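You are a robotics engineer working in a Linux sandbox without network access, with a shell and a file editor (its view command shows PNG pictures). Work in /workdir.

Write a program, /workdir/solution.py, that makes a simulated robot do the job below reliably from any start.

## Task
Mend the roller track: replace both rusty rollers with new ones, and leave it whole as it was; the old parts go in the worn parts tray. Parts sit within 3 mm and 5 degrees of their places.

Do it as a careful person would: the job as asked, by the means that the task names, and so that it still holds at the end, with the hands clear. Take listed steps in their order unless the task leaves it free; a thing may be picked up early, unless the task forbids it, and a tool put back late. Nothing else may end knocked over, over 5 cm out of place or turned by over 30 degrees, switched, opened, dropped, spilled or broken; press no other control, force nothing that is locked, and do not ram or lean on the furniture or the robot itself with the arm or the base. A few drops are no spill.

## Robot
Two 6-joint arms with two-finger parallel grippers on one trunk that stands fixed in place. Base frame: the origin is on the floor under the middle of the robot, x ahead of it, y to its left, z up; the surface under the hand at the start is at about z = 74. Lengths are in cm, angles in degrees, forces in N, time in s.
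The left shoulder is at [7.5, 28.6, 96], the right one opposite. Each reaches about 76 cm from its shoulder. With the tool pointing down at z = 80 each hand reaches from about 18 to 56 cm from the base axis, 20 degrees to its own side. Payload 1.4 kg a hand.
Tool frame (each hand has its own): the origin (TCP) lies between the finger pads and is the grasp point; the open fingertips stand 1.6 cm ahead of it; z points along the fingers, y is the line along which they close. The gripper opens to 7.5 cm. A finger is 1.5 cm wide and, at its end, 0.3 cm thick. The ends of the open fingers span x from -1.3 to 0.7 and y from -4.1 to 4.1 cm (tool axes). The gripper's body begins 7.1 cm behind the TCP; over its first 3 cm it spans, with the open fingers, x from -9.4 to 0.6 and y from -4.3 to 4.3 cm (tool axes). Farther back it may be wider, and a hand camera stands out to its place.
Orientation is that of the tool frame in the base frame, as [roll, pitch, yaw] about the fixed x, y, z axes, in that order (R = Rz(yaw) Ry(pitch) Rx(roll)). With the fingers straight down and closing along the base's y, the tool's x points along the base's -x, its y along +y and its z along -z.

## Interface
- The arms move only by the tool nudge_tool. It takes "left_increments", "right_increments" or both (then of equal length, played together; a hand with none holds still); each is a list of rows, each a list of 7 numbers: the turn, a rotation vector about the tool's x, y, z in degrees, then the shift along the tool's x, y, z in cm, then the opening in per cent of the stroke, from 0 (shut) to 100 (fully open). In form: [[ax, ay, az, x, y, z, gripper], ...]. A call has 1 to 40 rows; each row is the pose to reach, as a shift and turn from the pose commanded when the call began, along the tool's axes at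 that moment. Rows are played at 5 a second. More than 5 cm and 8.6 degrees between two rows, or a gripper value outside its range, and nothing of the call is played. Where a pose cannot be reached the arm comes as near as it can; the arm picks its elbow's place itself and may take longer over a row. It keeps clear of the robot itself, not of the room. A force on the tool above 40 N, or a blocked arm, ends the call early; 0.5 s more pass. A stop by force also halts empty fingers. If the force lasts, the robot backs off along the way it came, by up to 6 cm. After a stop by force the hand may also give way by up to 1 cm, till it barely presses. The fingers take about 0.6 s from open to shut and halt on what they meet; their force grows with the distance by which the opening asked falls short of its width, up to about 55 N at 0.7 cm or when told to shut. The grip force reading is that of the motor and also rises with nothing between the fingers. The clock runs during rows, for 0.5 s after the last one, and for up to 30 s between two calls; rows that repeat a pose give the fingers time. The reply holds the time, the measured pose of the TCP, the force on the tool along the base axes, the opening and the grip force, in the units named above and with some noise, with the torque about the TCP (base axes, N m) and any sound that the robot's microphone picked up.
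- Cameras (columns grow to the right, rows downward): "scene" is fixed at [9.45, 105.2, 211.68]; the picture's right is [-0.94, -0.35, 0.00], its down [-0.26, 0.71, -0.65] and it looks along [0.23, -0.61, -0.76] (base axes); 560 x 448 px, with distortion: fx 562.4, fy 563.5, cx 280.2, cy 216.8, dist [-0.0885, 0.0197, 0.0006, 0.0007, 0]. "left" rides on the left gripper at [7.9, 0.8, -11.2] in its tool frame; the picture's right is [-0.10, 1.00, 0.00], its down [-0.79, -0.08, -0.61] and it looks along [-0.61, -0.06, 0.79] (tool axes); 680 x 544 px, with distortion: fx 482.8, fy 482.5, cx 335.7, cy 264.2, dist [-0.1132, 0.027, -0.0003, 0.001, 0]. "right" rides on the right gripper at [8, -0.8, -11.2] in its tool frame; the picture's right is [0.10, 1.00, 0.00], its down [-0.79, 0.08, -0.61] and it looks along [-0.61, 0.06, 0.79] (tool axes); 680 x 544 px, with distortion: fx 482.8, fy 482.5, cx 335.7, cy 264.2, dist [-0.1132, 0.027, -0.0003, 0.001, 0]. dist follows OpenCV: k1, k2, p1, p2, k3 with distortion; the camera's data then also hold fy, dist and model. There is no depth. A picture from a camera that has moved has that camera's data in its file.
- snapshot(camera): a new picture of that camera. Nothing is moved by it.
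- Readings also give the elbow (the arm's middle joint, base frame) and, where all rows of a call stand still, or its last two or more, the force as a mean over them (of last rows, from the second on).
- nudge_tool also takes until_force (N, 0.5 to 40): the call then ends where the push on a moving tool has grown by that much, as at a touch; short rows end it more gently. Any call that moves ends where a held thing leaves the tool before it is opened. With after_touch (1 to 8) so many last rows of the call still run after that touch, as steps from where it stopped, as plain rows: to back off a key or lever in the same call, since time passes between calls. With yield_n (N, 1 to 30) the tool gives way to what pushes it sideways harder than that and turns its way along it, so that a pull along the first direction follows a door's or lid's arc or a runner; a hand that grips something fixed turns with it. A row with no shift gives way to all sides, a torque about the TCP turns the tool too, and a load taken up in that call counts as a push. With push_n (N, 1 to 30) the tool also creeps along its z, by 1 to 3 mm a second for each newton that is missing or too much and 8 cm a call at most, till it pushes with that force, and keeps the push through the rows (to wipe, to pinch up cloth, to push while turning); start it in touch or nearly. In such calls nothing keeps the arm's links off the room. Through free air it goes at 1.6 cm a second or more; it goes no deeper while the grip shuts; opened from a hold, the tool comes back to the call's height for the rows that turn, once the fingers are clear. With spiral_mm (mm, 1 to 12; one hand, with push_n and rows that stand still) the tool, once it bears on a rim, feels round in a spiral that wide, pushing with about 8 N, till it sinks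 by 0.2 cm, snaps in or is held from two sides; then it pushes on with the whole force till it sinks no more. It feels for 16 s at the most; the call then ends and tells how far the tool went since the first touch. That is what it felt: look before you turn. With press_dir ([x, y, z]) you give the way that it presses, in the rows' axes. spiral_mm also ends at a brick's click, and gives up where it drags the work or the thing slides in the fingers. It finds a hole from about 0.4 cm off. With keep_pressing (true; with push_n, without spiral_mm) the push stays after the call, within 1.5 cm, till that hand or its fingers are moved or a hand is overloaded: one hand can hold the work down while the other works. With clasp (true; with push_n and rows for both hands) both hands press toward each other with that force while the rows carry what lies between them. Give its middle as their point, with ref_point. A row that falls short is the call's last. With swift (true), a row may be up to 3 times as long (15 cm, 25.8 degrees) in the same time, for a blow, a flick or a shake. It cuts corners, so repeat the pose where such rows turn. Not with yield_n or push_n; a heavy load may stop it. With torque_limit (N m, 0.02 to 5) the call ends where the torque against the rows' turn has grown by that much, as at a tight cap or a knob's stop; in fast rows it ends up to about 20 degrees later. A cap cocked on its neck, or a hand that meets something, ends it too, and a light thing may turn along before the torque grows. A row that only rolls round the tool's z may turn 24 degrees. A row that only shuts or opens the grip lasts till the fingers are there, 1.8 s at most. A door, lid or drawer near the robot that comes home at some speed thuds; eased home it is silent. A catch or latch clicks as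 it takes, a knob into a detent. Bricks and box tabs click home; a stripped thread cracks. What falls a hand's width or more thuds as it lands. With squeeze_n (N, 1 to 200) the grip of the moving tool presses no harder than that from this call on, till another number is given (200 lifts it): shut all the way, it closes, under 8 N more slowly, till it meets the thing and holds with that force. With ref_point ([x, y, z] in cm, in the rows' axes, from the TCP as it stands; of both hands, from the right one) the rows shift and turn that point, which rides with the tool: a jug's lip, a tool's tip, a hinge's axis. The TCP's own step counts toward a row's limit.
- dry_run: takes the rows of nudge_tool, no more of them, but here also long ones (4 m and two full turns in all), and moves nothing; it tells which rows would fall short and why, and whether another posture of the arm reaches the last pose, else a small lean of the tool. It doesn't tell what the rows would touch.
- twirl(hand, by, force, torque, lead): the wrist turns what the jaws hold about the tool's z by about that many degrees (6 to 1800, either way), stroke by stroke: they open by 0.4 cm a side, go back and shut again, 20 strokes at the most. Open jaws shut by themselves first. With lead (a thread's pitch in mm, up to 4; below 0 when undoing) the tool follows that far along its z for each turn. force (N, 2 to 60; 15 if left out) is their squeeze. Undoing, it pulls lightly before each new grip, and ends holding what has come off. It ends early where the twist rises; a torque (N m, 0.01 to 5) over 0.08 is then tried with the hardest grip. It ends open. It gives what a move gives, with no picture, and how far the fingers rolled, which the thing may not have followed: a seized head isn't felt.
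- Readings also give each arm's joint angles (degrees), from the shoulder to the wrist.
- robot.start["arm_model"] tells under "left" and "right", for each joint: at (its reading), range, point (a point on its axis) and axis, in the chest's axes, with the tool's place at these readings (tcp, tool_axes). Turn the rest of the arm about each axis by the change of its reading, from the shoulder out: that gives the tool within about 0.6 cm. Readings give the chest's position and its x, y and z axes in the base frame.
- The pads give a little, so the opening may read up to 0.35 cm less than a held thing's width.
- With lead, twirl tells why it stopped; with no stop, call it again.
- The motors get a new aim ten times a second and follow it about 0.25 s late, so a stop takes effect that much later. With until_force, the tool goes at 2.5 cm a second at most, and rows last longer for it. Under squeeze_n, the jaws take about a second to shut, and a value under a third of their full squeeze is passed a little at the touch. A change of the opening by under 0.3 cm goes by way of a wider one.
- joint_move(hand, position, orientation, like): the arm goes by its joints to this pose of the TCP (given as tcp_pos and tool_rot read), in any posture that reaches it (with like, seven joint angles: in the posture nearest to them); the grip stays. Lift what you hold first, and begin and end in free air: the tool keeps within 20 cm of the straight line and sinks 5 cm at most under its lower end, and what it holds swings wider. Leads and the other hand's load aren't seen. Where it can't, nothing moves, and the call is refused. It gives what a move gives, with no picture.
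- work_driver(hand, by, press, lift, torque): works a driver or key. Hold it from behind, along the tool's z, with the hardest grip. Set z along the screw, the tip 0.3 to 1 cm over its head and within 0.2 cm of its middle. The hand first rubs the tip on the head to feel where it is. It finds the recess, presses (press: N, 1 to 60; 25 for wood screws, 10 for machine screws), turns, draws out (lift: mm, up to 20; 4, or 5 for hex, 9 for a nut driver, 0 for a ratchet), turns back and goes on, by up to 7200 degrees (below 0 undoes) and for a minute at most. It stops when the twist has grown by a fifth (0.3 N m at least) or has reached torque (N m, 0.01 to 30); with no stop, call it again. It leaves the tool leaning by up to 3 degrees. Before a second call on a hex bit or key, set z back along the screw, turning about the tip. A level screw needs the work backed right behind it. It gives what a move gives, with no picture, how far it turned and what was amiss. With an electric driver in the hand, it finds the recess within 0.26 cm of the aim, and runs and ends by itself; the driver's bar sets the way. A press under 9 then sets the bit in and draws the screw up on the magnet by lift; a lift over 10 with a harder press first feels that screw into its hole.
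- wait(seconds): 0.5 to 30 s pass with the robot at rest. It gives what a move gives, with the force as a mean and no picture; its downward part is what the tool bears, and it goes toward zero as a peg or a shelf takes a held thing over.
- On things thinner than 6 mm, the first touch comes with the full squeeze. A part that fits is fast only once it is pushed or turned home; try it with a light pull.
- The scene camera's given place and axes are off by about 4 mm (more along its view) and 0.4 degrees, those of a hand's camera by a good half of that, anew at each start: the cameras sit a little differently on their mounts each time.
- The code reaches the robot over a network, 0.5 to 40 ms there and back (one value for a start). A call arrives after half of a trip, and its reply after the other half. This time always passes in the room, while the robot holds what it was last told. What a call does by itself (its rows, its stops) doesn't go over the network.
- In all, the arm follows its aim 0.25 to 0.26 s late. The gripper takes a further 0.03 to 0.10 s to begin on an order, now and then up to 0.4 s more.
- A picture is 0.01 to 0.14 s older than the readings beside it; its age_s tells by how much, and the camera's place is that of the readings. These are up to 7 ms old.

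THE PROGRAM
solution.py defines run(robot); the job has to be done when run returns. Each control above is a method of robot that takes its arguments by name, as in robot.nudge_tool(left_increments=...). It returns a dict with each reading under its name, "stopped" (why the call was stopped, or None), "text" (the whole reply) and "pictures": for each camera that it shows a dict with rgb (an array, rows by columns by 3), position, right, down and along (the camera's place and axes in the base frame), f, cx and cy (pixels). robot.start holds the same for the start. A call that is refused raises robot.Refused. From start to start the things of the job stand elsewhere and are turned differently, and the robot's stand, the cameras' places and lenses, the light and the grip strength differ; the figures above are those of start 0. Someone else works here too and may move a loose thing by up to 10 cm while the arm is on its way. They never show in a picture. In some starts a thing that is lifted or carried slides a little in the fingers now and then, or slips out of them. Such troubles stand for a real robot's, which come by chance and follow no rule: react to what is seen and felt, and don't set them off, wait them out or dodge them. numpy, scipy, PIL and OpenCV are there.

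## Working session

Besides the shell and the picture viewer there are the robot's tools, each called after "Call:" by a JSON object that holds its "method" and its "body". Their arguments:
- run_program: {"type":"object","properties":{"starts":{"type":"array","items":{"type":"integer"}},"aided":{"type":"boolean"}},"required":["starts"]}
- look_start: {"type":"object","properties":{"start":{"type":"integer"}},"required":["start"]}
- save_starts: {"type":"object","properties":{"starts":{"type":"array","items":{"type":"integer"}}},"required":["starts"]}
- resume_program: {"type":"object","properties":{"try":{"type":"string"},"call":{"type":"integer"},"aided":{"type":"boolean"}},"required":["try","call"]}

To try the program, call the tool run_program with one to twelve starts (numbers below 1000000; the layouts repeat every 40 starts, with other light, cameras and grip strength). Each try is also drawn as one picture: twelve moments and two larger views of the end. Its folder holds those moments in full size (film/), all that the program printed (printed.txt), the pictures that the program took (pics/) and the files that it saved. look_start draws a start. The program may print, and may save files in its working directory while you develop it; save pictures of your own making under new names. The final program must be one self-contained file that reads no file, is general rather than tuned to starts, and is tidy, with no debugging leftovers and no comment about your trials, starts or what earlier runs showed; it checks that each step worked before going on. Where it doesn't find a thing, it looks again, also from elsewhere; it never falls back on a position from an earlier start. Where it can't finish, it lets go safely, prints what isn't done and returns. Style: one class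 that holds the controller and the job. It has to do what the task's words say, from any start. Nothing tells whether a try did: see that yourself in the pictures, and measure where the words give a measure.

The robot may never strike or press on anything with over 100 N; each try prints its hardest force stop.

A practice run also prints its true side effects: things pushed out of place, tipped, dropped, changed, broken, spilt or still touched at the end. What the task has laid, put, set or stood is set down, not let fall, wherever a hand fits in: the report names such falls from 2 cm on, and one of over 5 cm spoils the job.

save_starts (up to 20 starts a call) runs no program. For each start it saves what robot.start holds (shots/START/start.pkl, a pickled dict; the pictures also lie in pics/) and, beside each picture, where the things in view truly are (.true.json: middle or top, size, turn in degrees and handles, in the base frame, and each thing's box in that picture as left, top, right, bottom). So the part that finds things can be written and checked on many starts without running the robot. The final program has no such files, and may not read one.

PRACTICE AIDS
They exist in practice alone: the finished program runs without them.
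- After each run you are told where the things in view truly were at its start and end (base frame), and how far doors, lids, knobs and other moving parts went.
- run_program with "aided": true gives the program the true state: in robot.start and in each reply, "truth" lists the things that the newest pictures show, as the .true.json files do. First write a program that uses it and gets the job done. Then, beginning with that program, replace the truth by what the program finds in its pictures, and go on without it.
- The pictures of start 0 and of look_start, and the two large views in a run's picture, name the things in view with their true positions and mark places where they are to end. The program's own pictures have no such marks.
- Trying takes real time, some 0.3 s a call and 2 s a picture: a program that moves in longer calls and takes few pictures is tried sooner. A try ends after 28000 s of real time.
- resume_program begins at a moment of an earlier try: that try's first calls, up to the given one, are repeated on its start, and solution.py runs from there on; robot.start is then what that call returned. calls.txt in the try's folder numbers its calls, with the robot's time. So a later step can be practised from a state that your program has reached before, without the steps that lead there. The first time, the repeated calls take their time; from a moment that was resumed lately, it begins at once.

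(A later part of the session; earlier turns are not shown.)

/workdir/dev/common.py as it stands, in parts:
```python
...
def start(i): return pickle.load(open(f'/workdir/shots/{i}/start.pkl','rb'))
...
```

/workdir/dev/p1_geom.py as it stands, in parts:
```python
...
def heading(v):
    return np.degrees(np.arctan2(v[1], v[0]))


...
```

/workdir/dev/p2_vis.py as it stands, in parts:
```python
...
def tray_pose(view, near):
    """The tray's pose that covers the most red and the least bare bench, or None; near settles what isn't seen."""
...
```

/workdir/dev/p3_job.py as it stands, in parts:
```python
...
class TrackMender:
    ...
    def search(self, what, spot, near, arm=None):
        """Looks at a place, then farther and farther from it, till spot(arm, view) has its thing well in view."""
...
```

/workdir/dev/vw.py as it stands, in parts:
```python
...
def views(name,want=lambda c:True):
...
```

```bash
cd /workdir/dev; sed -n 1,420p p3_job.py
```

```text
# ---------------------------------------------------------------- the robot and its job

class Trouble(Exception):
    """A step did not work; the job goes on from what is then known."""


class TrackMender:
    """Lifts the near rail off, tilts the rollers out from under the far one and in again, and refits the rail."""

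    def __init__(self, robot):
        self.robot = robot
        self.reading = dict(robot.start)
        self.arms = self.left, self.right = self.make_arm('left', 1), self.make_arm('right', -1)
        self.bench = np.zeros(GRID.shape[:2], np.float32)
        self.track = self.slots = self.worn = None
        self.loose_rail = None
        self.tray = self.lane = None
        self.spares_near = np.array([36.0, 28.0])
        self.stray = None
        self.discarded = self.troubles = 0
        self.heard = ''

    # ---- arms

    def make_arm(self, name, side):
        model = self.reading['arm_model'][name]
        chest = pose(self.reading['chest position'], rotation(self.reading['chest axes']))
        joints = np.flatnonzero(np.linalg.norm(model['axis'], axis=1) > 0.5)
        low, high = np.array(model['range'])[joints].T
        arm = SimpleNamespace(
            name=name, side=side, joints=joints, low=low, high=high, at=np.array(model['at'])[joints],
            points=apply(chest, np.array(model['point'])[joints]),
            axes=unit(np.array(model['axis'])[joints]) @ chest[:3, :3].T,
            home=chest @ pose(model['tcp'], rotation(model['tool_axes'])),
            way=np.zeros(6), bias=np.zeros(6), lift=0.0, lifted=0.0, opening=7.5,
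            error=np.zeros(6), levelled=False, parked=False, load=None, view=None)
        arm.aim, arm.command, arm.read = arm.at.copy(), arm.home, self.read_pose(arm)
        view = make_view(self.reading['pictures'][name])
        fingers = fit_gripper(view, arm.read, side, self.width(arm))
        arm.lens = inverse(arm.read) @ view.T
        arm.mount = inverse(arm.read) @ fingers.T if fingers.support > 0.3 else np.eye(4)
        return arm

    def read_pose(self, arm):
        R = Rotation.from_euler('xyz', self.reading[arm.name + '_tool_rot'], degrees=True).as_matrix()
        return pose(self.reading[arm.name + '_tcp_pos'], R)

    def joints(self, arm):
        return np.array(self.reading[arm.name + '_joint angles'])[arm.joints]

    def width(self, arm):
        return self.reading[arm.name + '_grip_width']

    def as_true(self, arm, T):
        """Where the tool truly is when it is read at T, as far as the pictures have told."""
        return nudged(T @ arm.mount, arm.error)

    def as_read(self, arm, T):
        return nudged(T, -arm.error) @ inverse(arm.mount)

    def tool(self, arm):
        return self.as_true(arm, arm.read)

    def tool_at(self, arm, q):
        return self.as_true(arm, forward(arm, q)[0])

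    def aimed(self, arm):
        return self.tool_at(arm, arm.aim)

    def posture(self, arm, T):
        """Joint angles for a tool pose, and the degrees left to the nearest limit (below 0: out of reach)."""
        target, q = self.as_read(arm, T), arm.at.copy()
        q[0] -= arm.side * (heading(apply(target, -15 * Z) - arm.points[0]) - heading(arm.points[5] - arm.points[0]))
        roll = q[5] - arm.side * angles(forward(arm, q)[0][:3, :3].T @ target[:3, :3])[2]
        q[5] = np.clip((roll + 180) % 360 - 180, arm.low[5], arm.high[5])
        q, miss = solve(arm, target, q)
        room = (np.minimum(q - arm.low, arm.high - q) - [1, 1, 18, 1, 1, 1]).min()
        return q, room if miss < 0.05 else min(room, 0) - 10 * miss

    def lead(self, arm, q, lift):
        """The pose to command so that the joints come to q against their friction and lift with that force."""
        T, J = forward(arm, q)
        friction = np.array([0.25, 0.2 + 0.014 * apart(T[:3, 3], arm.points[0]), 0.3, 0.3, 0.3, 0.25])
        lever = T[:3, :3] @ inverse(arm.load.grip)[:3, 3] if arm.load else np.zeros(3)
        torque = lift * (np.degrees(J[2]) + np.cross(lever, Z) @ J[3:])
        return forward(arm, q + arm.bias + arm.way * friction + SOFTNESS * torque)[0]

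    def play(self, arm, aims, hold):
        """Takes the joints through these angles and holds the last for some rows."""
        commands = []
        for q, lift in zip(aims, np.linspace(arm.lifted, arm.lift, len(aims) + 1)[1:]):
            arm.way, arm.aim = np.clip(arm.way + (q - arm.aim) / 0.1, -1, 1), q
            commands.append(self.lead(arm, q, lift))
        commands = between([arm.command] + commands, 4.8, 8.2) + commands[-1:] * hold
        arm.lifted, arm.parked = arm.lift, False
        while commands:
            self.send(arm, commands[:40])
            commands = commands[40:]

    def send(self, arm, commands):
        """Plays one call's worth of commanded poses, and checks that they were followed and the load is still held."""
        steps = [inverse(arm.command) @ T for T in commands]
        rows = [np.r_[angles(T[:3, :3]), T[:3, 3], 100 * arm.opening / 7.5].tolist() for T in steps]
        try:
            reply = self.robot.nudge_tool(**{arm.name + '_increments': rows})
        except self.robot.Refused as refusal:
            arm.aim = solve(arm, arm.read, self.joints(arm))[0]
            raise Trouble(f'a move was refused: {refusal}') from None
        self.reading.update(reply)
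        self.heard += str(reply.get('heard') or '')
        if reply.get('heard'): log('HEARD', reply['heard'], reply['t'])  # DEV
        arm.command, arm.read = commands[-1], self.read_pose(arm)
        if reply['stopped'] or 'out of reach' in reply['text']:
            log('STOPPED', reply['t'], self.tool(arm)[:3, 3], self.track is not None and inverse(self.track)[:3] @ self.tool(arm)[:, 3], arm.load and arm.load.paint, (reply['stopped'] or reply['text'].split('can: ')[-1])[:90])  # DEV
            arm.aim = solve(arm, arm.read, self.joints(arm), 0)[0]
            arm.command = arm.read if reply['stopped'] else self.lead(arm, arm.aim, arm.lift)
            if reply['stopped'] or np.linalg.norm(gap(arm.command, commands[-1])[:3]) > 1.5:
                raise Trouble(f'the {arm.name} arm stopped: {reply["stopped"] or "out of reach"}')
        if arm.load and self.width(arm) < arm.load.width - 0.8:
            raise Trouble(f'the {arm.name} hand has lost its part')

    def learn_lag(self, arm):
        lag = arm.aim - solve(arm, arm.read, arm.aim, 0)[0]
        arm.bias = np.clip(arm.bias + 0.25 * np.clip(lag, -1, 1), -2, 2)

    def move(self, arm, *poses, step=2.5, hold=2, touch=False):
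        """Moves the tool through these poses. Unless it may end in touch, what it falls short by is learnt."""
        aims, q = [], arm.aim
        for T in between([self.aimed(arm), *poses], step, min(7.0, 4 * step)):
            q, miss = solve(arm, self.as_read(arm, T), q)
            if miss > 1.5:
                raise Trouble(f'the {arm.name} hand cannot reach there')
            aims.append(q)
        self.play(arm, aims, hold)
        log('  move', arm.name[0], 't', self.reading['t'], 'at', self.tool(arm)[:3, 3], 'off', gap(poses[-1], self.tool(arm)), 'F', self.reading[arm.name + '_ft_force'], 'w', self.width(arm))  # DEV
        if not touch:
            self.learn_lag(arm)

    def cross(self, arm, T):
        """Goes up, across and down to a tool pose by the joints, keeping what the hand holds above the bench's things."""
        ends = apply(inverse(arm.load.grip), np.outer([-1, 1], X) * arm.load.reach) if arm.load else np.zeros((1, 3))
        pace = np.array([4, 4, 4, 8, 8, 8]) * (0.85 if arm.load else 1.1)

        def raised(q):
            P = self.tool_at(arm, q)
            return solve(arm, self.as_read(arm, shifted(P, Z * max(0, CROSSING_Z - apply(P, ends)[:, 2].min()))), q)[0]

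        def leg(a, b):
            return list(np.linspace(a, b, 2 + int(np.abs((b - a) / pace).max()))[1:])

        goal, room = self.posture(arm, T)
        if room < -30:
            raise Trouble(f'the {arm.name} hand cannot reach there')
        start, end = raised(arm.aim), raised(goal)
        self.play(arm, leg(arm.aim, start) + [raised(q) for q in leg(start, end)] + leg(end, goal), 2)
        log('  move', arm.name[0], 't', self.reading['t'], 'at', self.tool(arm)[:3, 3], 'off', gap(T, self.tool(arm)), 'F', self.reading[arm.name + '_ft_force'], 'w', self.width(arm))  # DEV
        self.learn_lag(arm)

    def park(self, arm):
        if not arm.parked:
            self.cross(arm, flat(26, 42 * arm.side, BENCH_Z + 26, 180 + 25 * arm.side) @ grip_pose(0, 0, 0))
            arm.parked = True

    def travel(self, arm, T):
        self.park(self.left if arm is self.right else self.right)
        self.cross(arm, T)

    def carry(self, arm, frame, *poses, **how):
        """Moves the held part through poses that are given in that frame."""
        self.move(arm, *[frame @ P @ arm.load.grip for P in poses], **how)

    def carried(self, arm):
        """The held part's pose in the track's frame."""
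        return inverse(self.track) @ self.tool(arm) @ inverse(arm.load.grip)

    def set_fingers(self, arm, opening):
        arm.opening = opening
        self.play(arm, [arm.aim], 2)

    def release(self, arm, opening):
        """Lets go of a part that is borne from below, and draws the hand up."""
        arm.load, arm.lift = None, 0.0
        self.set_fingers(arm, opening)
        self.move(arm, shifted(self.aimed(arm), 6 * Z), step=1.5)

    # ---- looking

    def look(self, arm):
        view = make_view(self.robot.snapshot(camera=arm.name)['pictures'][arm.name])
        arm.read = view.T @ inverse(arm.lens)
        view.T = self.tool(arm) @ inverse(arm.mount) @ arm.lens
        hide_gripper(view, self.tool(arm), arm.side, self.width(arm))
        if arm.load:
            hide_solids(view, self.held(arm))
        shown.append(view)  # DEV
        view.ctx = dict(call=len(getattr(self.robot, 'calls', [])) - 1, arm=arm.name, track=copy.deepcopy(self.track), slots=copy.copy(self.slots), rails=self.rails(), load=arm.load and (arm.load.paint, arm.load.grip.copy()), tool=self.tool(arm), by='<'.join(sys._getframe(k).f_code.co_name for k in (1, 2, 3)))  # DEV
        return view

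    def look_over(self, arm, place):
        """A picture from well above a place on the bench; after trouble, from another side."""
        yaw = heading(arm.points[0, :2] - place[:2]) + (0, 30, -30)[self.troubles % 3]
        target = flat(place[0], place[1], BENCH_Z + 3, yaw)
        options = [target @ grip_pose(0, 0, pitch) @ pose((7.0, 0, -back))
                   for back in (22, 18) for pitch in (0, -10, 10, -20, 20, 30, 40)]
        postures = [self.posture(arm, T) for T in options if T[2, 3] > BENCH_Z + 16]
        arm.opening = arm.opening if arm.load else 7.5
        self.travel(arm, self.tool_at(arm, max(postures, key=lambda posture: min(posture[1], 8))[0]))
        view = self.look(arm)
        if arm.levelled:
            self.note_bench(view)
        return view

    def search(self, what, spot, near, arm=None):
        """Looks at a place, then farther and farther from it, till spot(arm, view) has its thing well in view."""
        places = [(x, y) for x in (28, 46) for y in range(-55, 56, 22)]
        for place in [near] + sorted(places, key=lambda p: apart(p, near)):
            for _ in range(3):
                hand = arm or (self.left if place[1] > 10 else self.right)
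                T = spot(hand, self.look_over(hand, np.array(place, float)))
                log('search', what, len(shown), place, None if T is None else T[:3, 3])  # DEV
                if T is None:
                    break
                if apart(T[:3, 3], place) < 8:
                    return T
                place = T[:2, 3]
        raise Trouble(f'{what} was not found')

    def note_bench(self, view):
        self.bench[from_above(view, view.bench, 0) > 0.6] = 1

    def held(self, arm):
        return placed(arm.load.model, self.tool(arm) @ inverse(arm.load.grip)) if arm.load else []

    def rails(self):
        return (FAR,) if self.loose_rail else (NEAR, FAR)

    def scene(self):
        return placed(track_model(self.slots, self.rails()), self.track)

    def fit_track(self, arm, view, T, doubt, reach):
        """Fits the track near T; the fit turns about the tool, because that is how the readings err."""
        about = pose(self.tool(arm)[:3, 3])
        model = placed(track_model(self.slots or slot_paints(view, T), self.rails()), inverse(about) @ T)
        lean = 1.2 if arm.levelled else 3.0
        found = fit(view, model, about, [doubt, doubt, 0.5, lean, lean, 3 * doubt], reach, self.held(arm))
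        log('  track', len(shown), found.d, 'sup %.2f %d' % (found.support, found.count))  # DEV
        found.T = found.T @ inverse(about) @ T
        return found

    def track_matches(self, view):
        layers = [(TEAL, 6.5, (17, 1.2), [(0, side * RAIL_Y) for side in self.rails()])]
        if self.slots:
            layers.append((STEEL, 5.3, (1.3, 7), [slot_pose(k)[:2, 3] for k in range(5) if self.slots[k] == STEEL]))
        return matches(view, layers, 0.12)[:4]

    def anchor(self, arm, view, seen):
        """Takes the track's seen pose as the measure of how this hand's readings err."""
        fix = self.track @ inverse(seen)
        view.T = fix @ view.T
        arm.error, arm.levelled = gap(arm.read @ arm.mount, fix @ self.tool(arm)), True

    def see_track(self, arm):
        """A picture from nearby that shows the track where it is known to be."""
        view = self.look(arm)
        starts = [(0 * X, 32), (0 * X, 60)] + [(shift, 40) for shift in (X, -X, Y, -Y, Z / 2, -Z / 2)]
        fits = []
        for shift, reach in starts:
            fits.append(self.fit_track(arm, view, self.track @ pose(1.5 * shift), 0.8, reach))
            if fits[-1].support > 0.6:
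                break
        found = max(fits, key=merit)
        if found.support < 0.5 or found.count < 80:
            arm.levelled = False
            raise Trouble('the track is not where it was')
        self.anchor(arm, view, found.T)
        return view

    def spot_track(self, arm, view):
        found = max((self.fit_track(arm, view, T, 1.2, 30) for T in self.track_matches(view)), key=merit, default=None)
        if found is None or found.support < 0.55 or found.count < 120:
            return None
        about = pose(self.tool(arm)[:3, 3])
        level = about @ pose(R=turn(np.cross(found.T[:3, 2], Z), np.degrees(1))) @ inverse(about) @ found.T
        level = flat(level[0, 3], level[1, 3], BENCH_Z, heading(level[:3, 0]))
        if self.slots is None or np.linalg.norm(gap(level, self.track) * [1, 1, 1, 0, 0, 0.5]) > 5:
            if found.count < 400:
                return level
            self.track = level
        self.anchor(arm, view, found.T)
        self.note_bench(view)
        arm.view = view
        return self.track

    def find_track(self, arm):
        """A picture of the whole track from above."""
        arm.view = None
        self.search('the track', self.spot_track, (42, -6) if self.track is None else self.track[:2, 3], arm)
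        if arm.view is None:
            raise Trouble('the track cannot be made out')
        return arm.view

    def fit_part(self, view, part, doubt, tries):
        """The fit of a loose part near the pose that it is thought to have."""
        rail = part.paint == TEAL
        spread = np.array([doubt, doubt, 0.6 * doubt, 3 if rail else 0.01, 3 * doubt, 3 * doubt])
        found = best_fit(view, part.model, part.T, spread, self.scene(), 0.93, tries)
        log('  part', len(shown), found.T[:3, 3], gap(part.T, found.T), 'sup %.2f %d' % (found.support, found.count), found.sigma)  # DEV
        found.T = found.T if rail else upright(found.T)
        return found

    def loose_parts(self, view, paint):
        """The poses of all parts of that kind in view that don't sit in the track."""
        seats = [slot_pose(slot) for slot, there in enumerate(self.slots) if there == paint] + [rail_pose(FAR)]
        half = (17, 1.1) if paint == TEAL else (7, 1.0 if paint == STEEL else 1.8)
        taken, out = [(self.track @ seat)[:3, 3] for seat in seats], []
        for height in (1.2 if paint == TEAL else 2.6, 7.0):
            for T in matches(view, [(paint, height + 0.8, half, [(0, 0)])], 0.3):
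                if any(apart(T[:3, 3], p) < 2 for p in taken):
                    continue
                found = self.fit_part(view, make_part(paint, shifted(T, height * Z)), 1.3, 4)
                if (found.support > 0.62 and found.count > 60 and found.sigma[:3].max() < 0.3
                        and -1 < found.T[2, 3] - BENCH_Z < 11
                        and all(np.linalg.norm(found.T[:3, 3] - p) > 2.5 for p in taken)):
                    out.append(found.T)
                    taken.append(found.T[:3, 3])
            if out:
                break
        return out

    def see_load(self, arm, view):
        """Measures how the part lies in the fingers, in which it may have slid."""
        part = arm.load
        spread = np.array([0.6, 0.05, 0.3, 1.0 if part.paint == TEAL else 0.01, 3.5, 0.4])
        found = best_fit(view, part.model, self.tool(arm) @ inverse(part.grip), spread, self.scene(), 0.67, 40)
        log('  load', len(shown), inverse(found.T)[:3] @ self.tool(arm)[:, 3], np.degrees(np.arcsin((inverse(found.T) @ self.tool(arm))[2, 0])).round(1), 'sup %.2f %d' % (found.support, found.count), found.sigma)  # DEV
        if found.support > 0.5 and found.count > 25:
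            part.grip = inverse(found.T) @ self.tool(arm)

    def see_both(self, arm):
        self.see_load(arm, self.see_track(arm))
        return self.carried(arm)

    def sits(self, view, paint, seat):
        """Whether the picture shows such a part sitting at this pose in the track."""
        part = make_part(paint, self.track @ seat)
        found = self.fit_part(view, part, 0.4, 4)
        ends = np.outer([-1, 1], X) * (PIN_X if paint == TEAL else AXLE)
        off = apply(inverse(part.T) @ found.T, ends) - ends
        log('  sits', off.ravel())  # DEV
        return found.support > 0.55 and np.abs(off).max() < 0.6

    # ---- taking hold

    def headroom(self, T):
        """How far the hand's camera and body stay from the bench, the track and the robot's body at this tool pose."""
        points = apply(T, [[x, y, z] for x, z in ((10, -10), (11.3, -12), (0.8, -6.4), (-9.4, -7.1)) for y in (-3, 3)])
        x, y, z = points.T
        deck = np.max([x - DECK_X, z - DECK_Z, np.abs(y) - 48], 0)
        shoulder = np.maximum(np.hypot(x - 6, np.abs(y) - 30) - SHOULDER_RADIUS, z - SHOULDER_Z)
        return np.min([z - BENCH_Z - 7 * within(points, self.track, (18, 11)), deck + 0.5, shoulder + 0.5])

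    def room(self, arm, tools):
        """How much the hand has to spare at the tightest of these tool poses, in degrees of a joint."""
        return min(min(self.posture(arm, T)[1], 6 * self.headroom(T)) for T in tools)

    def plan(self, arm, part, goals):
        """The best way for this hand to hold a part so as to reach it and its goals: (merit, part's pose, grip)."""
        rail, options = part.paint == TEAL, []
        for T in [part.T] + ([] if part.seat is not None and not rail else [part.T @ flat(0, 0, 0, 180)]):
            for k, grip in enumerate(RAIL_GRIPS if rail else ROLLER_GRIPS):
                stops = [T, shifted(T, 8 * Z)] + [facing(G, T[:3, 0]) if rail else G for G in goals]
                room = self.room(arm, [P @ grip_pose(*grip) for P in stops])
                options.append((min(room, 12) - 0.7 * k, T, grip_pose(*grip)))
                if room > 12:
                    break
        return max(options, key=lambda option: option[0])

    def slot_goals(self, slot):
        return [self.track @ P for P in (slot_pose(slot), slot_pose(slot, 6.5, 4, 13), slot_pose(slot, 7, 11, 13))]

    def locate(self, arm, part):
        if part.seat is not None:
            self.see_track(arm)
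            return
        found = self.fit_part(self.look(arm), part, 1.0, 24)
        if found.support < 0.62 or found.count < 30:
            raise Trouble('the part is not where it was')
        part.T = found.T

    def pick(self, arm, part, T, grip):
        log('PICK', arm.name, part.paint, T[:3, 3], heading(T[:3, 0]), grip[:3, 3], np.degrees(np.arcsin(grip[2, 0])))  # DEV
        part.T, arm.opening = T, part.width + 2.3
        self.travel(arm, shifted(part.T @ grip, 7.5 * Z))
        self.locate(arm, part)
        for _ in range(3):
            self.move(arm, shifted(part.T @ grip, 3.6 * Z))
            self.locate(arm, part)
            if apart((part.T @ grip)[:3, 3], self.tool(arm)[:3, 3]) < 0.7:
                break
        self.move(arm, part.T @ grip, step=1.0, touch=True)
        if self.tool(arm)[2, 3] - (part.T @ grip)[2, 3] > 1.2:
            raise Trouble('the fingers met something on their way down')
        self.set_fingers(arm, 0)
        if abs(self.width(arm) - part.width) > 0.35:
            raise Trouble('the fingers did not close on the part')
        held = inverse(part.T) @ self.tool(arm)
        part.grip = grip_pose(held[0, 3], held[2, 3], -np.degrees(np.arcsin(held[2, 0])))
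        arm.load, part.aside = part, False

    def lift(self, arm, height):
        arm.lift = arm.load.weight
        self.move(arm, shifted(self.aimed(arm), height * Z), step=0.8)

    # ---- the rail

    def map_bench(self):
        """Notes the clear bench that the scene camera shows, once its picture is lined up with the track."""
        view = make_view(self.robot.snapshot(camera='scene')['pictures']['scene'])
        found = fit(view, track_model(self.slots, self.rails()), self.track, [2, 2, 0.4, 0.4, 0.4, 3], 22)
        log('  scene', found.d, 'sup %.2f %d' % (found.support, found.count))  # DEV
```

```bash
cd /workdir/dev; sed -n 420,810p p3_job.py
```

```text
        log('  scene', found.d, 'sup %.2f %d' % (found.support, found.count))  # DEV
        if found.support > 0.3:
            view.T = self.track @ inverse(found.T) @ view.T
            self.note_bench(view)

    def free_spot(self, arm, part, grip, most=np.inf):
        """The handiest pose, if it costs no more than most, at which the hand can lay a part on clear bench.

        The rail is to lie near its seat, a roller where it cannot roll to the bench's edge and the right hand reaches it.
        """
        rail = part.paint == TEAL
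        room = self.bench * ~within(GRID, self.track, (18.5, 11.9))
        if self.tray is not None:
            room *= ~within(GRID, self.tray, TRAY_HALF + 1.5)
        if self.loose_rail and not rail:
            room *= ~within(GRID, self.loose_rail.T, RAIL_HALF[:2] + 0.5)
        wish = self.track @ rail_pose() if rail else flat(34, 5, BENCH_Z, 0)
        detour = np.abs(apply(inverse(wish), GRID)) @ [0.6, 0.3, 0] + 0.3 * np.maximum(GRID[..., 1] - wish[1, 3], 0)
        for hand in (arm, arm if rail else self.right):
            detour[np.linalg.norm(GRID[..., :2] - hand.points[0, :2], axis=2) > (55 if rail else 62)] = np.inf
        options = []
        for twist in range(-90, 90, 10):
            yaw = heading(wish[:3, 0]) + twist
            footprint, fingers, around = (share(room, stamp(yaw, half)) for half in (
                ((17.8, 1.9), (7, 3.2), (9, 4.5)) if rail else ((9.8, 3.0), (4.5, 5.4), (9, 7))))
            cost = np.where(footprint > 0.99, detour + 0.1 * abs(twist) + 150 * (1 - fingers) + 30 * (1 - around), np.inf)
            options += [(cost[i, j], yaw, *GRID[i, j]) for i, j in np.argwhere(cost < most)]
        tried = []
        for _, yaw, x, y, z in sorted(options):
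            if len(tried) < 150 and (not tried or (np.abs(np.subtract(tried, (x, y, yaw))) @ [1, 1, 0.15]).min() > 3.5):
                tried.append((x, y, yaw))
                for T in (flat(x, y, z + (RAIL_HALF[2] if rail else RADIUS), yaw + half) for half in (0, 180)):
                    if self.room(arm, [shifted(T, up * Z) @ grip for up in (0, 10)]) > 4 and (
                            rail or arm is self.right or self.plan(self.right, make_part(part.paint, T), [])[0] > 3):
                        log('  spot', _, T[:3, 3], heading(T[:3, 0]), inverse(self.track)[:2] @ T[:, 3])  # DEV
                        return T
        return None

    def find_spot(self, arm, part, grip):
        """Looks around the track till a good place to lay the part is known; at last any place will do."""
        self.map_bench()
        places = ((0, -16), (0, 16), (-22, -12), (22, -16)) if part.paint == TEAL else ((-22, -16), (-24, 0), (0, -18))
        for k, (x, y) in enumerate(places):
            T = self.free_spot(arm, part, grip, 14 + 4 * k)
            if T is not None:
                return T
            self.look_over(arm, apply(self.track, (x, y, 0)))
        T = self.free_spot(arm, part, grip)
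        if T is None:
            raise Trouble('there is no room to lay a part down')
        return T

    def take_rail(self):
        part = make_part(TEAL, self.track @ rail_pose(), rail_pose())
        arm, (_, part.T, grip) = self.best_hand(part, [])
        self.find_spot(arm, part, grip)
        self.pick(arm, part, part.T, grip)
        self.loose_rail, part.seat = part, None
        self.lift(arm, 4)

    def best_hand(self, part, goals):
        """The right hand if it has room enough, else the one that has more, with its plan."""
        best = None
        for arm in (self.right, self.left):
            plan = self.plan(arm, part, goals)
            if best is None or plan[0] > best[1][0]:
                best = arm, plan
            if plan[0] > 3:
                break
        return best

    def set_down(self, arm, T):
        """Lowers the held part to this pose and lets what is under it take its weight; returns its pose then."""
        self.carry(arm, T, pose(1.0 * Z), step=1.5, hold=0, touch=True)
        arm.lift = 0.0
        self.carry(arm, T, pose(-0.4 * Z), step=0.35, touch=True)
        return self.tool(arm) @ inverse(arm.load.grip)

    def lay_aside(self, arm):
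        """Lays the held part on the bench, where a look from just above has shown it to be clear."""
        part, above = arm.load, None
        for _ in range(5):
            T = self.free_spot(arm, part, part.grip)
            T = self.find_spot(arm, part, part.grip) if T is None else T
            if above is not None and np.linalg.norm(gap(above, T) * [1, 1, 1, 0, 0, 0.15]) < 2.1:
                break
            self.travel(arm, shifted(T, 9 * Z) @ part.grip)
            view, above = self.look(arm), T
            self.see_load(arm, view)
            self.bench[from_above(view, np.isin(view.label, (WOOD, RED, RUST)), 2) > 0.5] = 0
        else:
            raise Trouble('there is no room to lay a part down')
        log('LAY', inverse(self.track)[:3] @ T[:, 3], heading(T[:3, 0]) - heading(self.track[:3, 0]))  # DEV
        self.carry(arm, T, pose(7 * Z), hold=0, touch=True)
        part.T, part.aside, part.setbacks = self.set_down(arm, T), True, 0
        self.stray = self.stray if part.paint == TEAL else part
        self.release(arm, part.width + 1.4)

    def put_back(self, arm):
        """Lowers the held part over where it was taken from till something bears it, and lets go."""
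        part = arm.load
        self.travel(arm, shifted(part.T, 8 * Z) @ part.grip)
        while self.tool(arm)[2, 3] - self.aimed(arm)[2, 3] < 0.9 and self.aimed(arm)[2, 3] > BENCH_Z + 1:
            self.move(arm, shifted(self.aimed(arm), -0.7 * Z), touch=True)
        self.release(arm, part.width + 1.4)

    def fetch_rail(self):
        part = self.loose_rail

        def spot(arm, view):
            return min(self.loose_parts(view, TEAL), key=lambda T: apart(T[:3, 3], part.T[:3, 3]), default=None)

        part.T = facing(self.search('the rail', spot, part.T[:2, 3]), part.T[:3, 0])
        arm, (_, T, grip) = self.best_hand(part, [self.track @ rail_pose(NEAR, up) for up in (0, 6)])
        self.pick(arm, part, T, grip)
        self.lift(arm, 4)

    def seat_rail(self, arm):
        """Lowers the rail onto its two pins and presses it till it snaps home."""
        part = arm.load
        seat = facing(self.track @ rail_pose(), (self.tool(arm) @ inverse(part.grip))[:3, 0])
        holes = np.outer([-PIN_X, PIN_X], X)

        def height():
            off = apply(inverse(seat) @ self.track @ self.carried(arm), holes) - holes
            log('  holes', off.ravel())  # DEV
            return off[:, 2].max()

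        self.travel(arm, seat @ pose(5.5 * Z) @ part.grip)
        for x, y in ((0, 0), (0, 0), (0.15, 0), (-0.15, 0), (0, 0.15), (0, -0.15)):
            aim, self.heard = seat @ pose((x, y, 0)), ''
            self.see_both(arm)
            self.carry(arm, aim, pose(3.0 * Z), step=1.0)
            self.see_both(arm)
            height()  # DEV
            self.carry(arm, aim, pose(0.9 * Z), step=0.5, hold=0, touch=True)
            arm.lift = 0.0
            self.carry(arm, aim, pose(0.4 * Z), step=0.2, touch=True)
            if height() < 1.0:
                for press in (4, 8, 12, 16):
                    if 'snap' not in self.heard:
                        arm.lift = -press
                        self.carry(arm, seat, pose(0.2 * Z), pose(), step=0.2, touch=True)
                        height()  # DEV
                if 'snap' in self.heard or self.sits(self.see_track(arm), TEAL, inverse(self.track) @ seat):
                    break
            arm.lift = part.weight
            self.carry(arm, seat, pose(1.5 * Z), pose(4.5 * Z), step=0.8)
        else:
            raise Trouble('the rail does not go onto its pins')
        arm.lift, part.T = 0.0, seat
        self.carry(arm, seat, pose(), hold=0, touch=True)
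        self.release(arm, part.width + 2.0)
        if not self.sits(self.see_track(arm), TEAL, inverse(self.track) @ seat):
            raise Trouble('the rail does not sit on its pins')
        self.loose_rail = None

    # ---- the rollers

    def draw_out(self, arm, slot):
        """Raises the roller's near end over the bar and draws its far axle out from under the rail."""
        arm.lift = 0.8 * arm.load.weight
        self.carry(arm, self.track, slot_pose(slot, 9.05, 3.9, 6), slot_pose(slot, 8.95, 4.0, 13), step=0.45, hold=1,
                   touch=True)
        self.back_out(arm, slot)

    def back_out(self, arm, slot):
        arm.lift = arm.load.weight
        self.carry(arm, self.track, slot_pose(slot, 6.8, 4.1, 13), step=0.45, hold=1, touch=True)
        if apply(self.carried(arm), -AXLE * X)[1] > BAR_IN - 0.2:
            raise Trouble('the roller does not come free')
        self.carry(arm, self.track, slot_pose(slot, 6.8, 8, 13), step=1.2)

    def take_roller(self, slot):
        part = make_part(self.slots[slot], self.track @ slot_pose(slot), slot_pose(slot))
        _, T, grip = self.plan(self.right, part, self.slot_goals(slot) + [self.tray_goal(self.lane)])
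        self.pick(self.right, part, T, grip)
        self.slots[slot] = part.seat = None
        self.draw_out(self.right, slot)

    def fetch_roller(self, paint, near):
        poses = []

        def spot(arm, view):
            poses[:] = sorted((T for T in self.loose_parts(view, paint) if paint == STEEL or not self.in_tray(T)),
                              key=lambda T: apart(T[:3, 3], near))
            return poses[0] if poses else None

        part = make_part(paint, self.search('a roller', spot, near))
        part.slot = max(k for k in range(5) if self.slots[k] is None) if paint == STEEL else None
        arm, (room, T, grip) = self.best_hand(part, self.slot_goals(part.slot) if paint == STEEL else [self.tray_goal(self.lane)])
        log('option', part.slot, arm.name, room)  # DEV
        if room < 3 and not (self.stray and self.stray.aside):
            arm, (room, T, grip) = self.best_hand(part, [])
            part.setbacks = 2
            self.find_spot(arm, part, grip)
        self.pick(arm, part, T, grip)
        if not self.stray:
            self.spares_near = poses[:2][-1][:2, 3]
        self.stray = None
        self.lift(arm, 3)

    def insert(self, arm):
        """Feels the far axle into its slot under the rail, swaying it from side to side, and lowers the near end."""
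        part, slot = arm.load, arm.load.slot

        def tips():
            off = apply(self.see_both(arm), [-AXLE * X, AXLE * X]) - [(slot - 2) * SPACING, 0, 0]
            log('  tips', off.ravel())  # DEV
            return off

        self.travel(arm, self.track @ slot_pose(slot, 6.8, 9.5, 13) @ part.grip)
        for z in (4.2, 4.35, 4.05, 4.5, 4.2):
            self.see_both(arm)
            self.carry(arm, self.track, slot_pose(slot, 6.5, z + 0.5, 13), step=1.0)
            tips()
            sway = [slot_pose(slot, 7.45 + k / 30, z, 13) @ flat(0, 0, 0, 2.4 * np.sin(k * np.pi / 4)) for k in range(33)]
            self.carry(arm, self.track, *sway, slot_pose(slot, 8.9, z, 13), step=0.4, touch=True)
            if tips()[0, 1] > 8.3:
                arm.lift = 0.0
                self.carry(arm, self.track, slot_pose(slot, 9.1, 3.95, 12), slot_pose(slot, 9.15, 3.9, 6),
                           slot_pose(slot, 9.15), step=0.4, touch=True)
                if np.abs(tips()[:, 2] - AXLE_Z).max() < 0.45:
                    break
                self.draw_out(arm, slot)
            else:
                self.back_out(arm, slot)
        else:
            raise Trouble('the roller does not go into its slot')
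        part.T, self.stray = self.track @ slot_pose(slot), part
        self.release(arm, part.width + 1.8)
        if not self.sits(self.see_track(arm), part.paint, slot_pose(slot)):
            raise Trouble('the roller does not sit in its slot')
        self.slots[slot], self.stray = part.paint, None

    def in_tray(self, T):
        return self.tray is not None and within(T[:3, 3], self.tray, TRAY_HALF - 1) and T[2, 3] < BENCH_Z + 4.5

    def tray_goal(self, lane):
        return self.tray @ pose((0, lane, TRAY_FLOOR + RADIUS))

    def spot_tray(self, arm, view):
        T = tray_pose(view, self.tray)
        if T is not None:
            self.tray, arm.view = facing(T, arm.points[0] - T[:3, 3]), view
        return T

    def find_tray(self):
        """A picture of the whole tray from above."""
        self.search('the tray', self.spot_tray, (42, -40) if self.tray is None else self.tray[:2, 3], self.right)
        return self.right.view

    def check_tray(self):
        """Sees that the tray holds what was put in, and notes the middle of its widest free strip."""
        view = self.find_tray()
        rust = (from_above(view, view.label == RUST, 3.0) > 0.5) & within(GRID, self.tray, TRAY_HALF - 0.5)
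        log('rust in tray', rust.sum() * CELL ** 2, self.discarded)  # DEV
        self.lane = 3.8
        if self.discarded and rust.sum() * CELL ** 2 < 15:
            raise Trouble('the tray does not show what was put in')
        if self.discarded:
            low, high = np.percentile(apply(inverse(self.tray), GRID[rust])[:, 1], [3, 97])
            self.lane = np.clip((high + TRAY_HALF[1] if low + high < 0 else low - TRAY_HALF[1]) / 2, -5, 5)

    def discard(self, arm):
        part, lane = arm.load, self.lane
        for _ in range(4):
            self.travel(arm, shifted(self.tray_goal(lane), 7.5 * Z) @ part.grip)
            view, before = self.look(arm), self.tray
            self.see_load(arm, view)
            if self.spot_tray(arm, view) is None:
                self.find_tray()
            elif np.linalg.norm(gap(before, self.tray) * [1, 1, 1, 0, 0, 0.2]) < 2.6:
                break
        else:
            raise Trouble('the tray cannot be made out')
        goal = self.tray_goal(lane)
        self.carry(arm, goal, pose(6 * Z), hold=0, touch=True)
        if self.set_down(arm, goal)[2, 3] > goal[2, 3] + 1.8:
            self.lift(arm, 7)
            self.lane = -lane
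            raise Trouble('the roller met something in the tray')
        self.release(arm, part.width + 1.0)
        self.discarded += 1
        self.lane = None

    # ---- the job

    def survey(self):
        slots = slot_paints(self.find_track(self.right), self.track)
        if None in slots:
            raise Trouble('not all rollers of the track are in view')
        self.slots = slots
        self.worn = [slot for slot, paint in enumerate(slots) if paint == RUST]
        log('slots', self.slots)  # DEV

    def inspect(self):
        """The flaws that a last look at the track shows."""
        view = self.find_track(self.right)
        flaws = [f'roller {slot + 1} does not sit in its slot' for slot in range(5) if not self.sits(view, STEEL, slot_pose(slot))]
        return flaws + [f'the {name} rail does not sit on its pins' for name, side in (('near', NEAR), ('far', FAR))
                        if not self.sits(view, TEAL, rail_pose(side))]

    def next_step(self):
        """Does what the state of things calls for; False when nothing is left to do."""
        if self.slots is None:
            self.survey()
            return True
        arm = next((arm for arm in self.arms if arm.load), None)
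        mended = self.slots == [STEEL] * 5
        lost = [hand for hand in ([arm] if arm else self.arms) if not hand.levelled]
        if lost:
            self.find_track(lost[0])
        elif arm and (arm.load.setbacks > 1 or arm.load.paint == TEAL and not mended):
            self.lay_aside(arm)
        elif arm:
            {TEAL: self.seat_rail, RUST: self.discard, STEEL: self.insert}[arm.load.paint](arm)
        elif self.lane is None:
            self.check_tray()
        elif self.stray:
            self.fetch_roller(self.stray.paint, self.stray.T[:2, 3])
        elif self.loose_rail and (mended or not self.loose_rail.aside):
            self.fetch_rail()
        elif not mended and not self.loose_rail:
            self.take_rail()
        elif RUST in self.slots:
            self.take_roller(self.slots.index(RUST))
        elif None in self.slots:
            self.fetch_roller(STEEL, self.spares_near)
        else:
            return False
        return True

    def recover(self):
        """Notes a part that has left the fingers, and brings empty hands up."""
        for arm in self.arms:
            part = arm.load
            if part and self.width(arm) < part.width - 0.8:
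                part.T = self.tool(arm) @ inverse(part.grip)
                arm.load, arm.lift = None, 0.0
                self.stray = self.stray if part.paint == TEAL else part
            elif part:
                part.setbacks += 1
            if not arm.load and self.tool(arm)[2, 3] < CROSSING_Z - 1:
                self.set_fingers(arm, min(7.5, self.width(arm) + 1.5))
                self.move(arm, shifted(self.aimed(arm), 6 * Z), step=1.5)

    def attempt(self, step, *args):
        """What the step returns, or the trouble that ended it."""
        try:
            return step(*args)
        except Trouble as trouble:
            print('Trouble:', trouble)
            log('TROUBLE', trouble)  # DEV
            self.troubles += 1
            if step != self.recover:
                self.attempt(self.recover)
            return trouble

    def undone(self):
        if self.slots is None:
            return ['the track was not made out']
        names = {RUST: 'still holds a rusty roller', None: 'is empty'}
        left = [f'slot {slot + 1} {names[paint]}' for slot, paint in enumerate(self.slots) if paint != STEEL]
        left += ['not every rusty roller is in the tray'] * (self.discarded < len(self.worn))
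        return left + ['the near rail is off'] * (self.loose_rail is not None)

    def mend(self):
        while self.troubles < MOST_TROUBLES and self.attempt(self.next_step):
            pass
        for arm in self.arms:
            for step in (self.lay_aside, self.put_back, self.put_back):
                if arm.load:
                    self.attempt(step, arm)
        flaws = self.undone() or self.attempt(self.inspect)
        for arm in self.arms:
            self.attempt(self.park, arm)
        if isinstance(flaws, Trouble):
            flaws = ['the last look at the track failed']
        print('Not done: ' + '; '.join(flaws) if flaws else 'The track is mended and the rusty rollers are in the tray.')
        print('END', self.reading['t'], len(shown), self.troubles)  # DEV


def run(robot):
    robot = Recorder(robot)  # DEV
    try:  # DEV
        TrackMender(robot).mend()
    finally:  # DEV
        robot.save()  # DEV
```

```bash
cd /workdir/dev; cat t24.py vw.py sm.py
```

```text
from vw import *
import json,re
S.log=lambda *a:None
for name in sys.argv[1:]:
    n=int(re.search(r'start(\d+)',name).group(1))%40
    tr=json.load(open((glob.glob(f'/workdir/shots/{n}/pics/*scene*.true.json'))[0]))['things']
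    t=[t for t in tr if 'tray' in t['name'] and 'centre' in t][0];near=None;out=[]
    for c,v in list(views(name,lambda c:'find_tray' in c['by'] or 'discard' in c['by']))[:8]:
        T=S.tray_pose(v,near)
        if T is None: out.append('None');continue
        near=T;out.append('%s%s(%.1f,%.1f,%d)'%('n' if c['by'].startswith('discard') else 'F','L' if c['load'] else '',T[0,3]-t['centre'][0],T[1,3]-t['centre'][1],(S.heading(T[:3,0])-t['yaw'])%180-90))
    print(name[4:],*out)
import sys,glob,pickle,numpy as np
sys.path.insert(0,'/workdir')
import solution as S
def views(name,want=lambda c:True):
    d=glob.glob('/workdir/runs/'+name)[0]
    st,calls=pickle.load(open(d+'/log.pkl','rb'))
    for k,c in enumerate(pickle.load(open(d+'/views.pkl','rb'))):
        c['n']=k+1
        if not want(c): continue
        v=S.make_view(calls[c['call']][2]['pictures'][c['arm']]);v.T=c['T']
        v.free,v.clear=(np.unpackbits(c[key]).reshape(v.label.shape) for key in('free','clear'))
        yield c,v
# compact summary of runs
import sys,glob,re
for d in sorted(sum([glob.glob('/workdir/runs/'+a+'*') for a in sys.argv[1:]],[]),key=lambda d:(d.split('_')[0],int(d.split('start')[1]))):
    out=[]
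    for l in open(d+'/dev.txt'):
        v=[float(x) for x in re.findall(r'-?\d+\.?\d*(?:e-?\d+)?',l)]
        if l.startswith('PICK'): out.append(' '+l.split()[1][0]+{1:'T',2:'R',7:'S'}[int(v[0])]+'%d'%-round(v[-1]))
        elif l.startswith('  tips'): out.append('' if v[1]<7.2 else 'x(%.1f)'%v[2] if v[1]<8.3 else '+' if v[5]>6 else '=')
        elif l.startswith('  holes'): out.append('' if max(v[2],v[5])>2.3 else 'x' if max(v[2],v[5])>1 else '.')
        elif l.startswith('HEARD'): out.append('['+l[6:].rsplit(' ',1)[0]+']')
        elif l.startswith('TROUBLE'): out.append(' !'+l[8:48].strip()+'! ')
        elif l.startswith('STOPPED'): out.append(' '+l.strip())
        elif l.startswith('search') and 'None' in l: out.append('?')
        elif l.startswith('LAY'): out.append('(lay %.0f,%.0f)'%tuple(v[:2]))
    print(d.split('/')[-1],''.join(out)[:700])
```

```bash
cd /workdir/dev; python3 - <<'E'
import pickle,glob,collections,json
for d in sorted(glob.glob('/workdir/runs/010*'))[:3]:
    cs=pickle.load(open(d+'/views.pkl','rb'))
    print(d,[(k+1,c['by'],c['call']) for k,c in enumerate(cs)][:14])
tr=json.load(open(glob.glob('/workdir/shots/22/pics/*scene*.true.json')[0]))['things']
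for t in tr: print(t)
E
```

```text
/workdir/runs/010_start14 [(1, 'look<look_over<search', 2), (2, 'look<look_over<search', 4), (3, 'look<look_over<search', 7), (4, 'look<look_over<search', 10), (5, 'look<look_over<search', 12), (6, 'look<see_track<locate', 15), (7, 'look<see_track<locate', 17), (8, 'look<lay_aside<next_step', 22), (9, 'look<look_over<search', 27), (10, 'look<look_over<search', 29), (11, 'look<look_over<search', 31), (12, 'look<locate<pick', 33), (13, 'look<locate<pick', 35), (14, 'look<lay_aside<next_step', 40)]
/workdir/runs/010_start15 [(1, 'look<look_over<search', 2), (2, 'look<look_over<search', 4), (3, 'look<look_over<search', 7), (4, 'look<look_over<search', 10), (5, 'look<look_over<search', 12), (6, 'look<look_over<find_spot', 15), (7, 'look<see_track<locate', 17), (8, 'look<see_track<locate', 19), (9, 'look<lay_aside<next_step', 24), (10, 'look<see_track<locate', 30), (11, 'look<see_track<locate', 32), (12, 'look<discard<next_step', 39), (13, 'look<look_over<search', 45), (14, 'look<see_track<locate', 47)]
/workdir/runs/010_start16 [(1, 'look<look_over<search', 2), (2, 'look<look_over<search', 4), (3, 'look<look_over<search', 7), (4, 'look<look_over<search', 10), (5, 'look<look_over<search', 12), (6, 'look<see_track<locate', 15), (7, 'look<see_track<locate', 17), (8, 'look<lay_aside<next_step', 22), (9, 'look<see_track<locate', 28), (10, 'look<see_track<locate', 30), (11, 'look<discard<next_step', 37), (12, 'look<look_over<search', 39), (13, 'look<discard<next_step', 41), (14, 'look<look_over<search', 43)]
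{'name': 'track frame', 'centre': [51.3, -17.4, 77.0], 'size': [34.0, 19.8, 6.0], 'yaw': -76.0, 'tilt': 0, 'foot_top_z': [74.0, 79.9], 'box': [223, 119, 314, 251]}
{'name': 'track roller', 'centre': [48.2, -4.6, 77.8], 'size': [4.0, 18.2, 4.0], 'yaw': -76.0, 'tilt': 0, 'foot_top_z': [75.8, 79.8], 'box': [233, 218, 304, 238]}
{'name': 'track roller', 'centre': [44.1, 15.6, 76.8], 'size': [4.0, 18.2, 4.0], 'yaw': 29.0, 'tilt': 15, 'foot_top_z': [74.3, 79.2], 'box': [244, 277, 277, 361]}
{'name': 'track roller', 'centre': [51.3, -17.4, 77.8], 'size': [4.0, 18.2, 4.0], 'yaw': -76.0, 'tilt': 0, 'foot_top_z': [75.8, 79.8], 'box': [238, 169, 305, 187]}
{'name': 'track roller', 'centre': [49.9, 18.8, 76.8], 'size': [4.0, 18.2, 4.0], 'yaw': 29.0, 'tilt': 15, 'foot_top_z': [74.3, 79.2], 'box': [213, 284, 245, 369]}
{'name': 'track roller', 'centre': [54.4, -30.2, 77.8], 'size': [4.0, 18.2, 4.0], 'yaw': -76.0, 'tilt': 0, 'foot_top_z': [75.8, 79.8], 'box': [243, 125, 305, 143]}
{'name': 'guide rail', 'centre': [42.7, -19.5, 79.8], 'size': [34.0, 1.9, 2.4], 'yaw': -76.0, 'tilt': 0, 'foot_top_z': [78.6, 81.0], 'box': [304, 115, 314, 243]}
{'name': 'guide rail', 'centre': [59.9, -15.3, 79.8], 'size': [34.0, 1.9, 2.4], 'yaw': -76.0, 'tilt': 0, 'foot_top_z': [78.6, 81.0], 'box': [223, 113, 244, 239]}
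{'name': 'rusty roller', 'centre': [49.8, -11.0, 77.8], 'size': [4.0, 18.2, 4.0], 'yaw': -76.0, 'tilt': 0, 'foot_top_z': [75.8, 79.8], 'box': [236, 192, 304, 212]}
{'name': 'rusty roller', 'centre': [52.9, -23.8, 77.8], 'size': [4.0, 18.2, 4.0], 'yaw': -76.0, 'tilt': 0, 'foot_top_z': [75.8, 79.8], 'box': [240, 146, 305, 165]}
{'name': 'worn parts tray', 'top': [61.1, -49.7, 74.4], 'size': [16.4, 23.4], 'yaw': -99.0}
{'name': 'roller rest', 'centre': [52.8, 20.5, 75.6], 'size': [25.0, 19.0, 3.2], 'yaw': 29.0, 'tilt': 0, 'foot_top_z': [74.0, 77.2], 'box': [147, 272, 282, 391]}
```

```bash
cd /workdir/dev; cat > t24.py <<'E'
from vw import *
import json,re
S.log=lambda *a:None
for name in sys.argv[1:]:
    n=int(re.search(r'start(\d+)',name).group(1))%40
    tr=json.load(open((glob.glob(f'/workdir/shots/{n}/pics/*scene*.true.json'))[0]))['things']
    t=[t for t in tr if 'tray' in t['name']];near=None;out=[]
    top=[a for a in t if 'top' in a][0]
    P=top['top'];yaw=top['yaw']
    for c,v in list(views(name,lambda c:c['arm']=='right' and ('discard' in c['by'] or 'look_over' in c['by'] and c['tool'][1,3]<-28)))[:9]:
        T=S.tray_pose(v,near)
        if T is None: out.append('%d:None'%c['n']);continue
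        near=T;out.append('%d:%s%s(%.1f,%.1f,%d)'%(c['n'],'n' if 'discard' in c['by'] else 'F','L' if c['load'] else '',T[0,3]-P[0],T[1,3]-P[1],(S.heading(T[:3,0])-yaw)%180-90))
    print(name[4:],top['size'],*out)
E
python3 t24.py $(cd ../runs; ls -d 010*)
```

```text
start14 [16.4, 23.4] 4:F(-1.5,3.5,6) 5:F(-0.5,2.0,6) 17:nL(-1.5,2.0,6) 18:F(-1.5,5.0,6) 21:nL(0.0,1.5,6) 22:FL(0.5,3.5,6) 23:FL(0.5,4.0,6) 24:nL(0.5,2.0,3) 25:FL(0.5,3.5,3)
start15 [16.4, 23.4] 4:F(-2.2,-0.4,-1) 5:F(-1.2,-0.4,-1) 12:nL(-0.7,-0.9,-4) 13:F(-0.7,-1.4,-1) 16:nL(-0.2,-0.4,-4) 17:F(-1.2,-1.4,-1) 46:F(-2.2,-2.4,-1)
start16 [16.4, 23.4] 4:F(0.4,-3.5,3) 5:F(-2.1,-4.5,3) 11:None 12:FL(-1.6,-6.0,6) 13:None 14:FL(-1.6,-6.0,6) 15:nL(-7.6,-6.0,36) 16:FL(-1.6,-6.0,6) 17:nL(-7.6,-6.0,36)
start17 [16.4, 23.4] 3:F(-0.4,-0.4,1) 9:nL(-1.4,0.1,1) 10:F(-0.4,0.1,4) 13:nL(0.1,-0.4,1) 14:F(-0.4,0.1,1)
start18 [16.4, 23.4] 4:F(-0.4,-2.1,0) 5:F(-1.4,-2.6,0)
start19 [16.4, 23.4] 4:F(-0.7,1.3,2) 5:F(-0.2,0.8,2) 11:nL(-0.7,0.3,5) 12:F(-1.2,1.8,2) 15:nL(0.3,0.3,2) 16:FL(-2.2,1.3,2) 17:FL(-0.7,1.8,2) 18:FL(-0.2,1.3,2) 19:FL(-0.2,1.3,2)
start20 [16.4, 23.4] 3:F(-0.8,1.9,1) 4:F(-0.3,1.4,1) 12:nL(0.7,1.4,4) 13:F(-0.8,1.9,1) 16:nL(0.7,0.9,1) 17:FL(0.2,0.9,1) 18:nL(0.7,0.9,1) 19:F(0.7,1.4,1)
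start21 [16.4, 23.4] 3:F(-1.8,-0.3,1) 4:F(-1.3,-0.3,1) 10:nL(-1.8,-1.8,1) 11:F(-1.3,-1.8,1) 14:nL(-0.8,-0.8,1) 15:F(-1.3,-1.3,1)
start22 [16.4, 23.4] 4:F(-0.6,1.7,0) 5:F(-0.1,0.7,0) 11:nL(1.4,0.7,3) 12:F(-0.1,1.7,0) 15:nL(0.9,-0.3,3) 16:F(0.4,0.7,0)
start4 [16.4, 23.4] 4:F(-1.3,1.1,-1) 5:F(-0.3,0.1,-1) 11:nL(-0.3,-0.9,-1) 12:F(-0.3,-0.9,2) 15:nL(-0.3,-0.9,2) 16:F(-0.3,-0.9,-1)
start6 [16.4, 23.4] 3:F(-0.4,-1.1,-3) 11:nL(0.1,-1.1,-6) 12:F(0.6,-3.1,-3) 15:nL(0.1,-1.1,-3) 16:nL(0.6,-1.1,-3) 17:F(-0.9,-2.6,-3)
start8 [16.4, 23.4] 3:F(0.7,1.5,-1) 9:nL(1.7,2.0,2) 10:F(0.2,2.0,-1) 13:nL(-0.3,1.5,-4) 14:FL(-0.3,1.0,-1) 15:nL(-0.3,1.0,2) 16:FL(-0.3,1.0,-1) 17:FL(-0.8,1.5,-1) 18:FL(0.2,1.0,-1)
```

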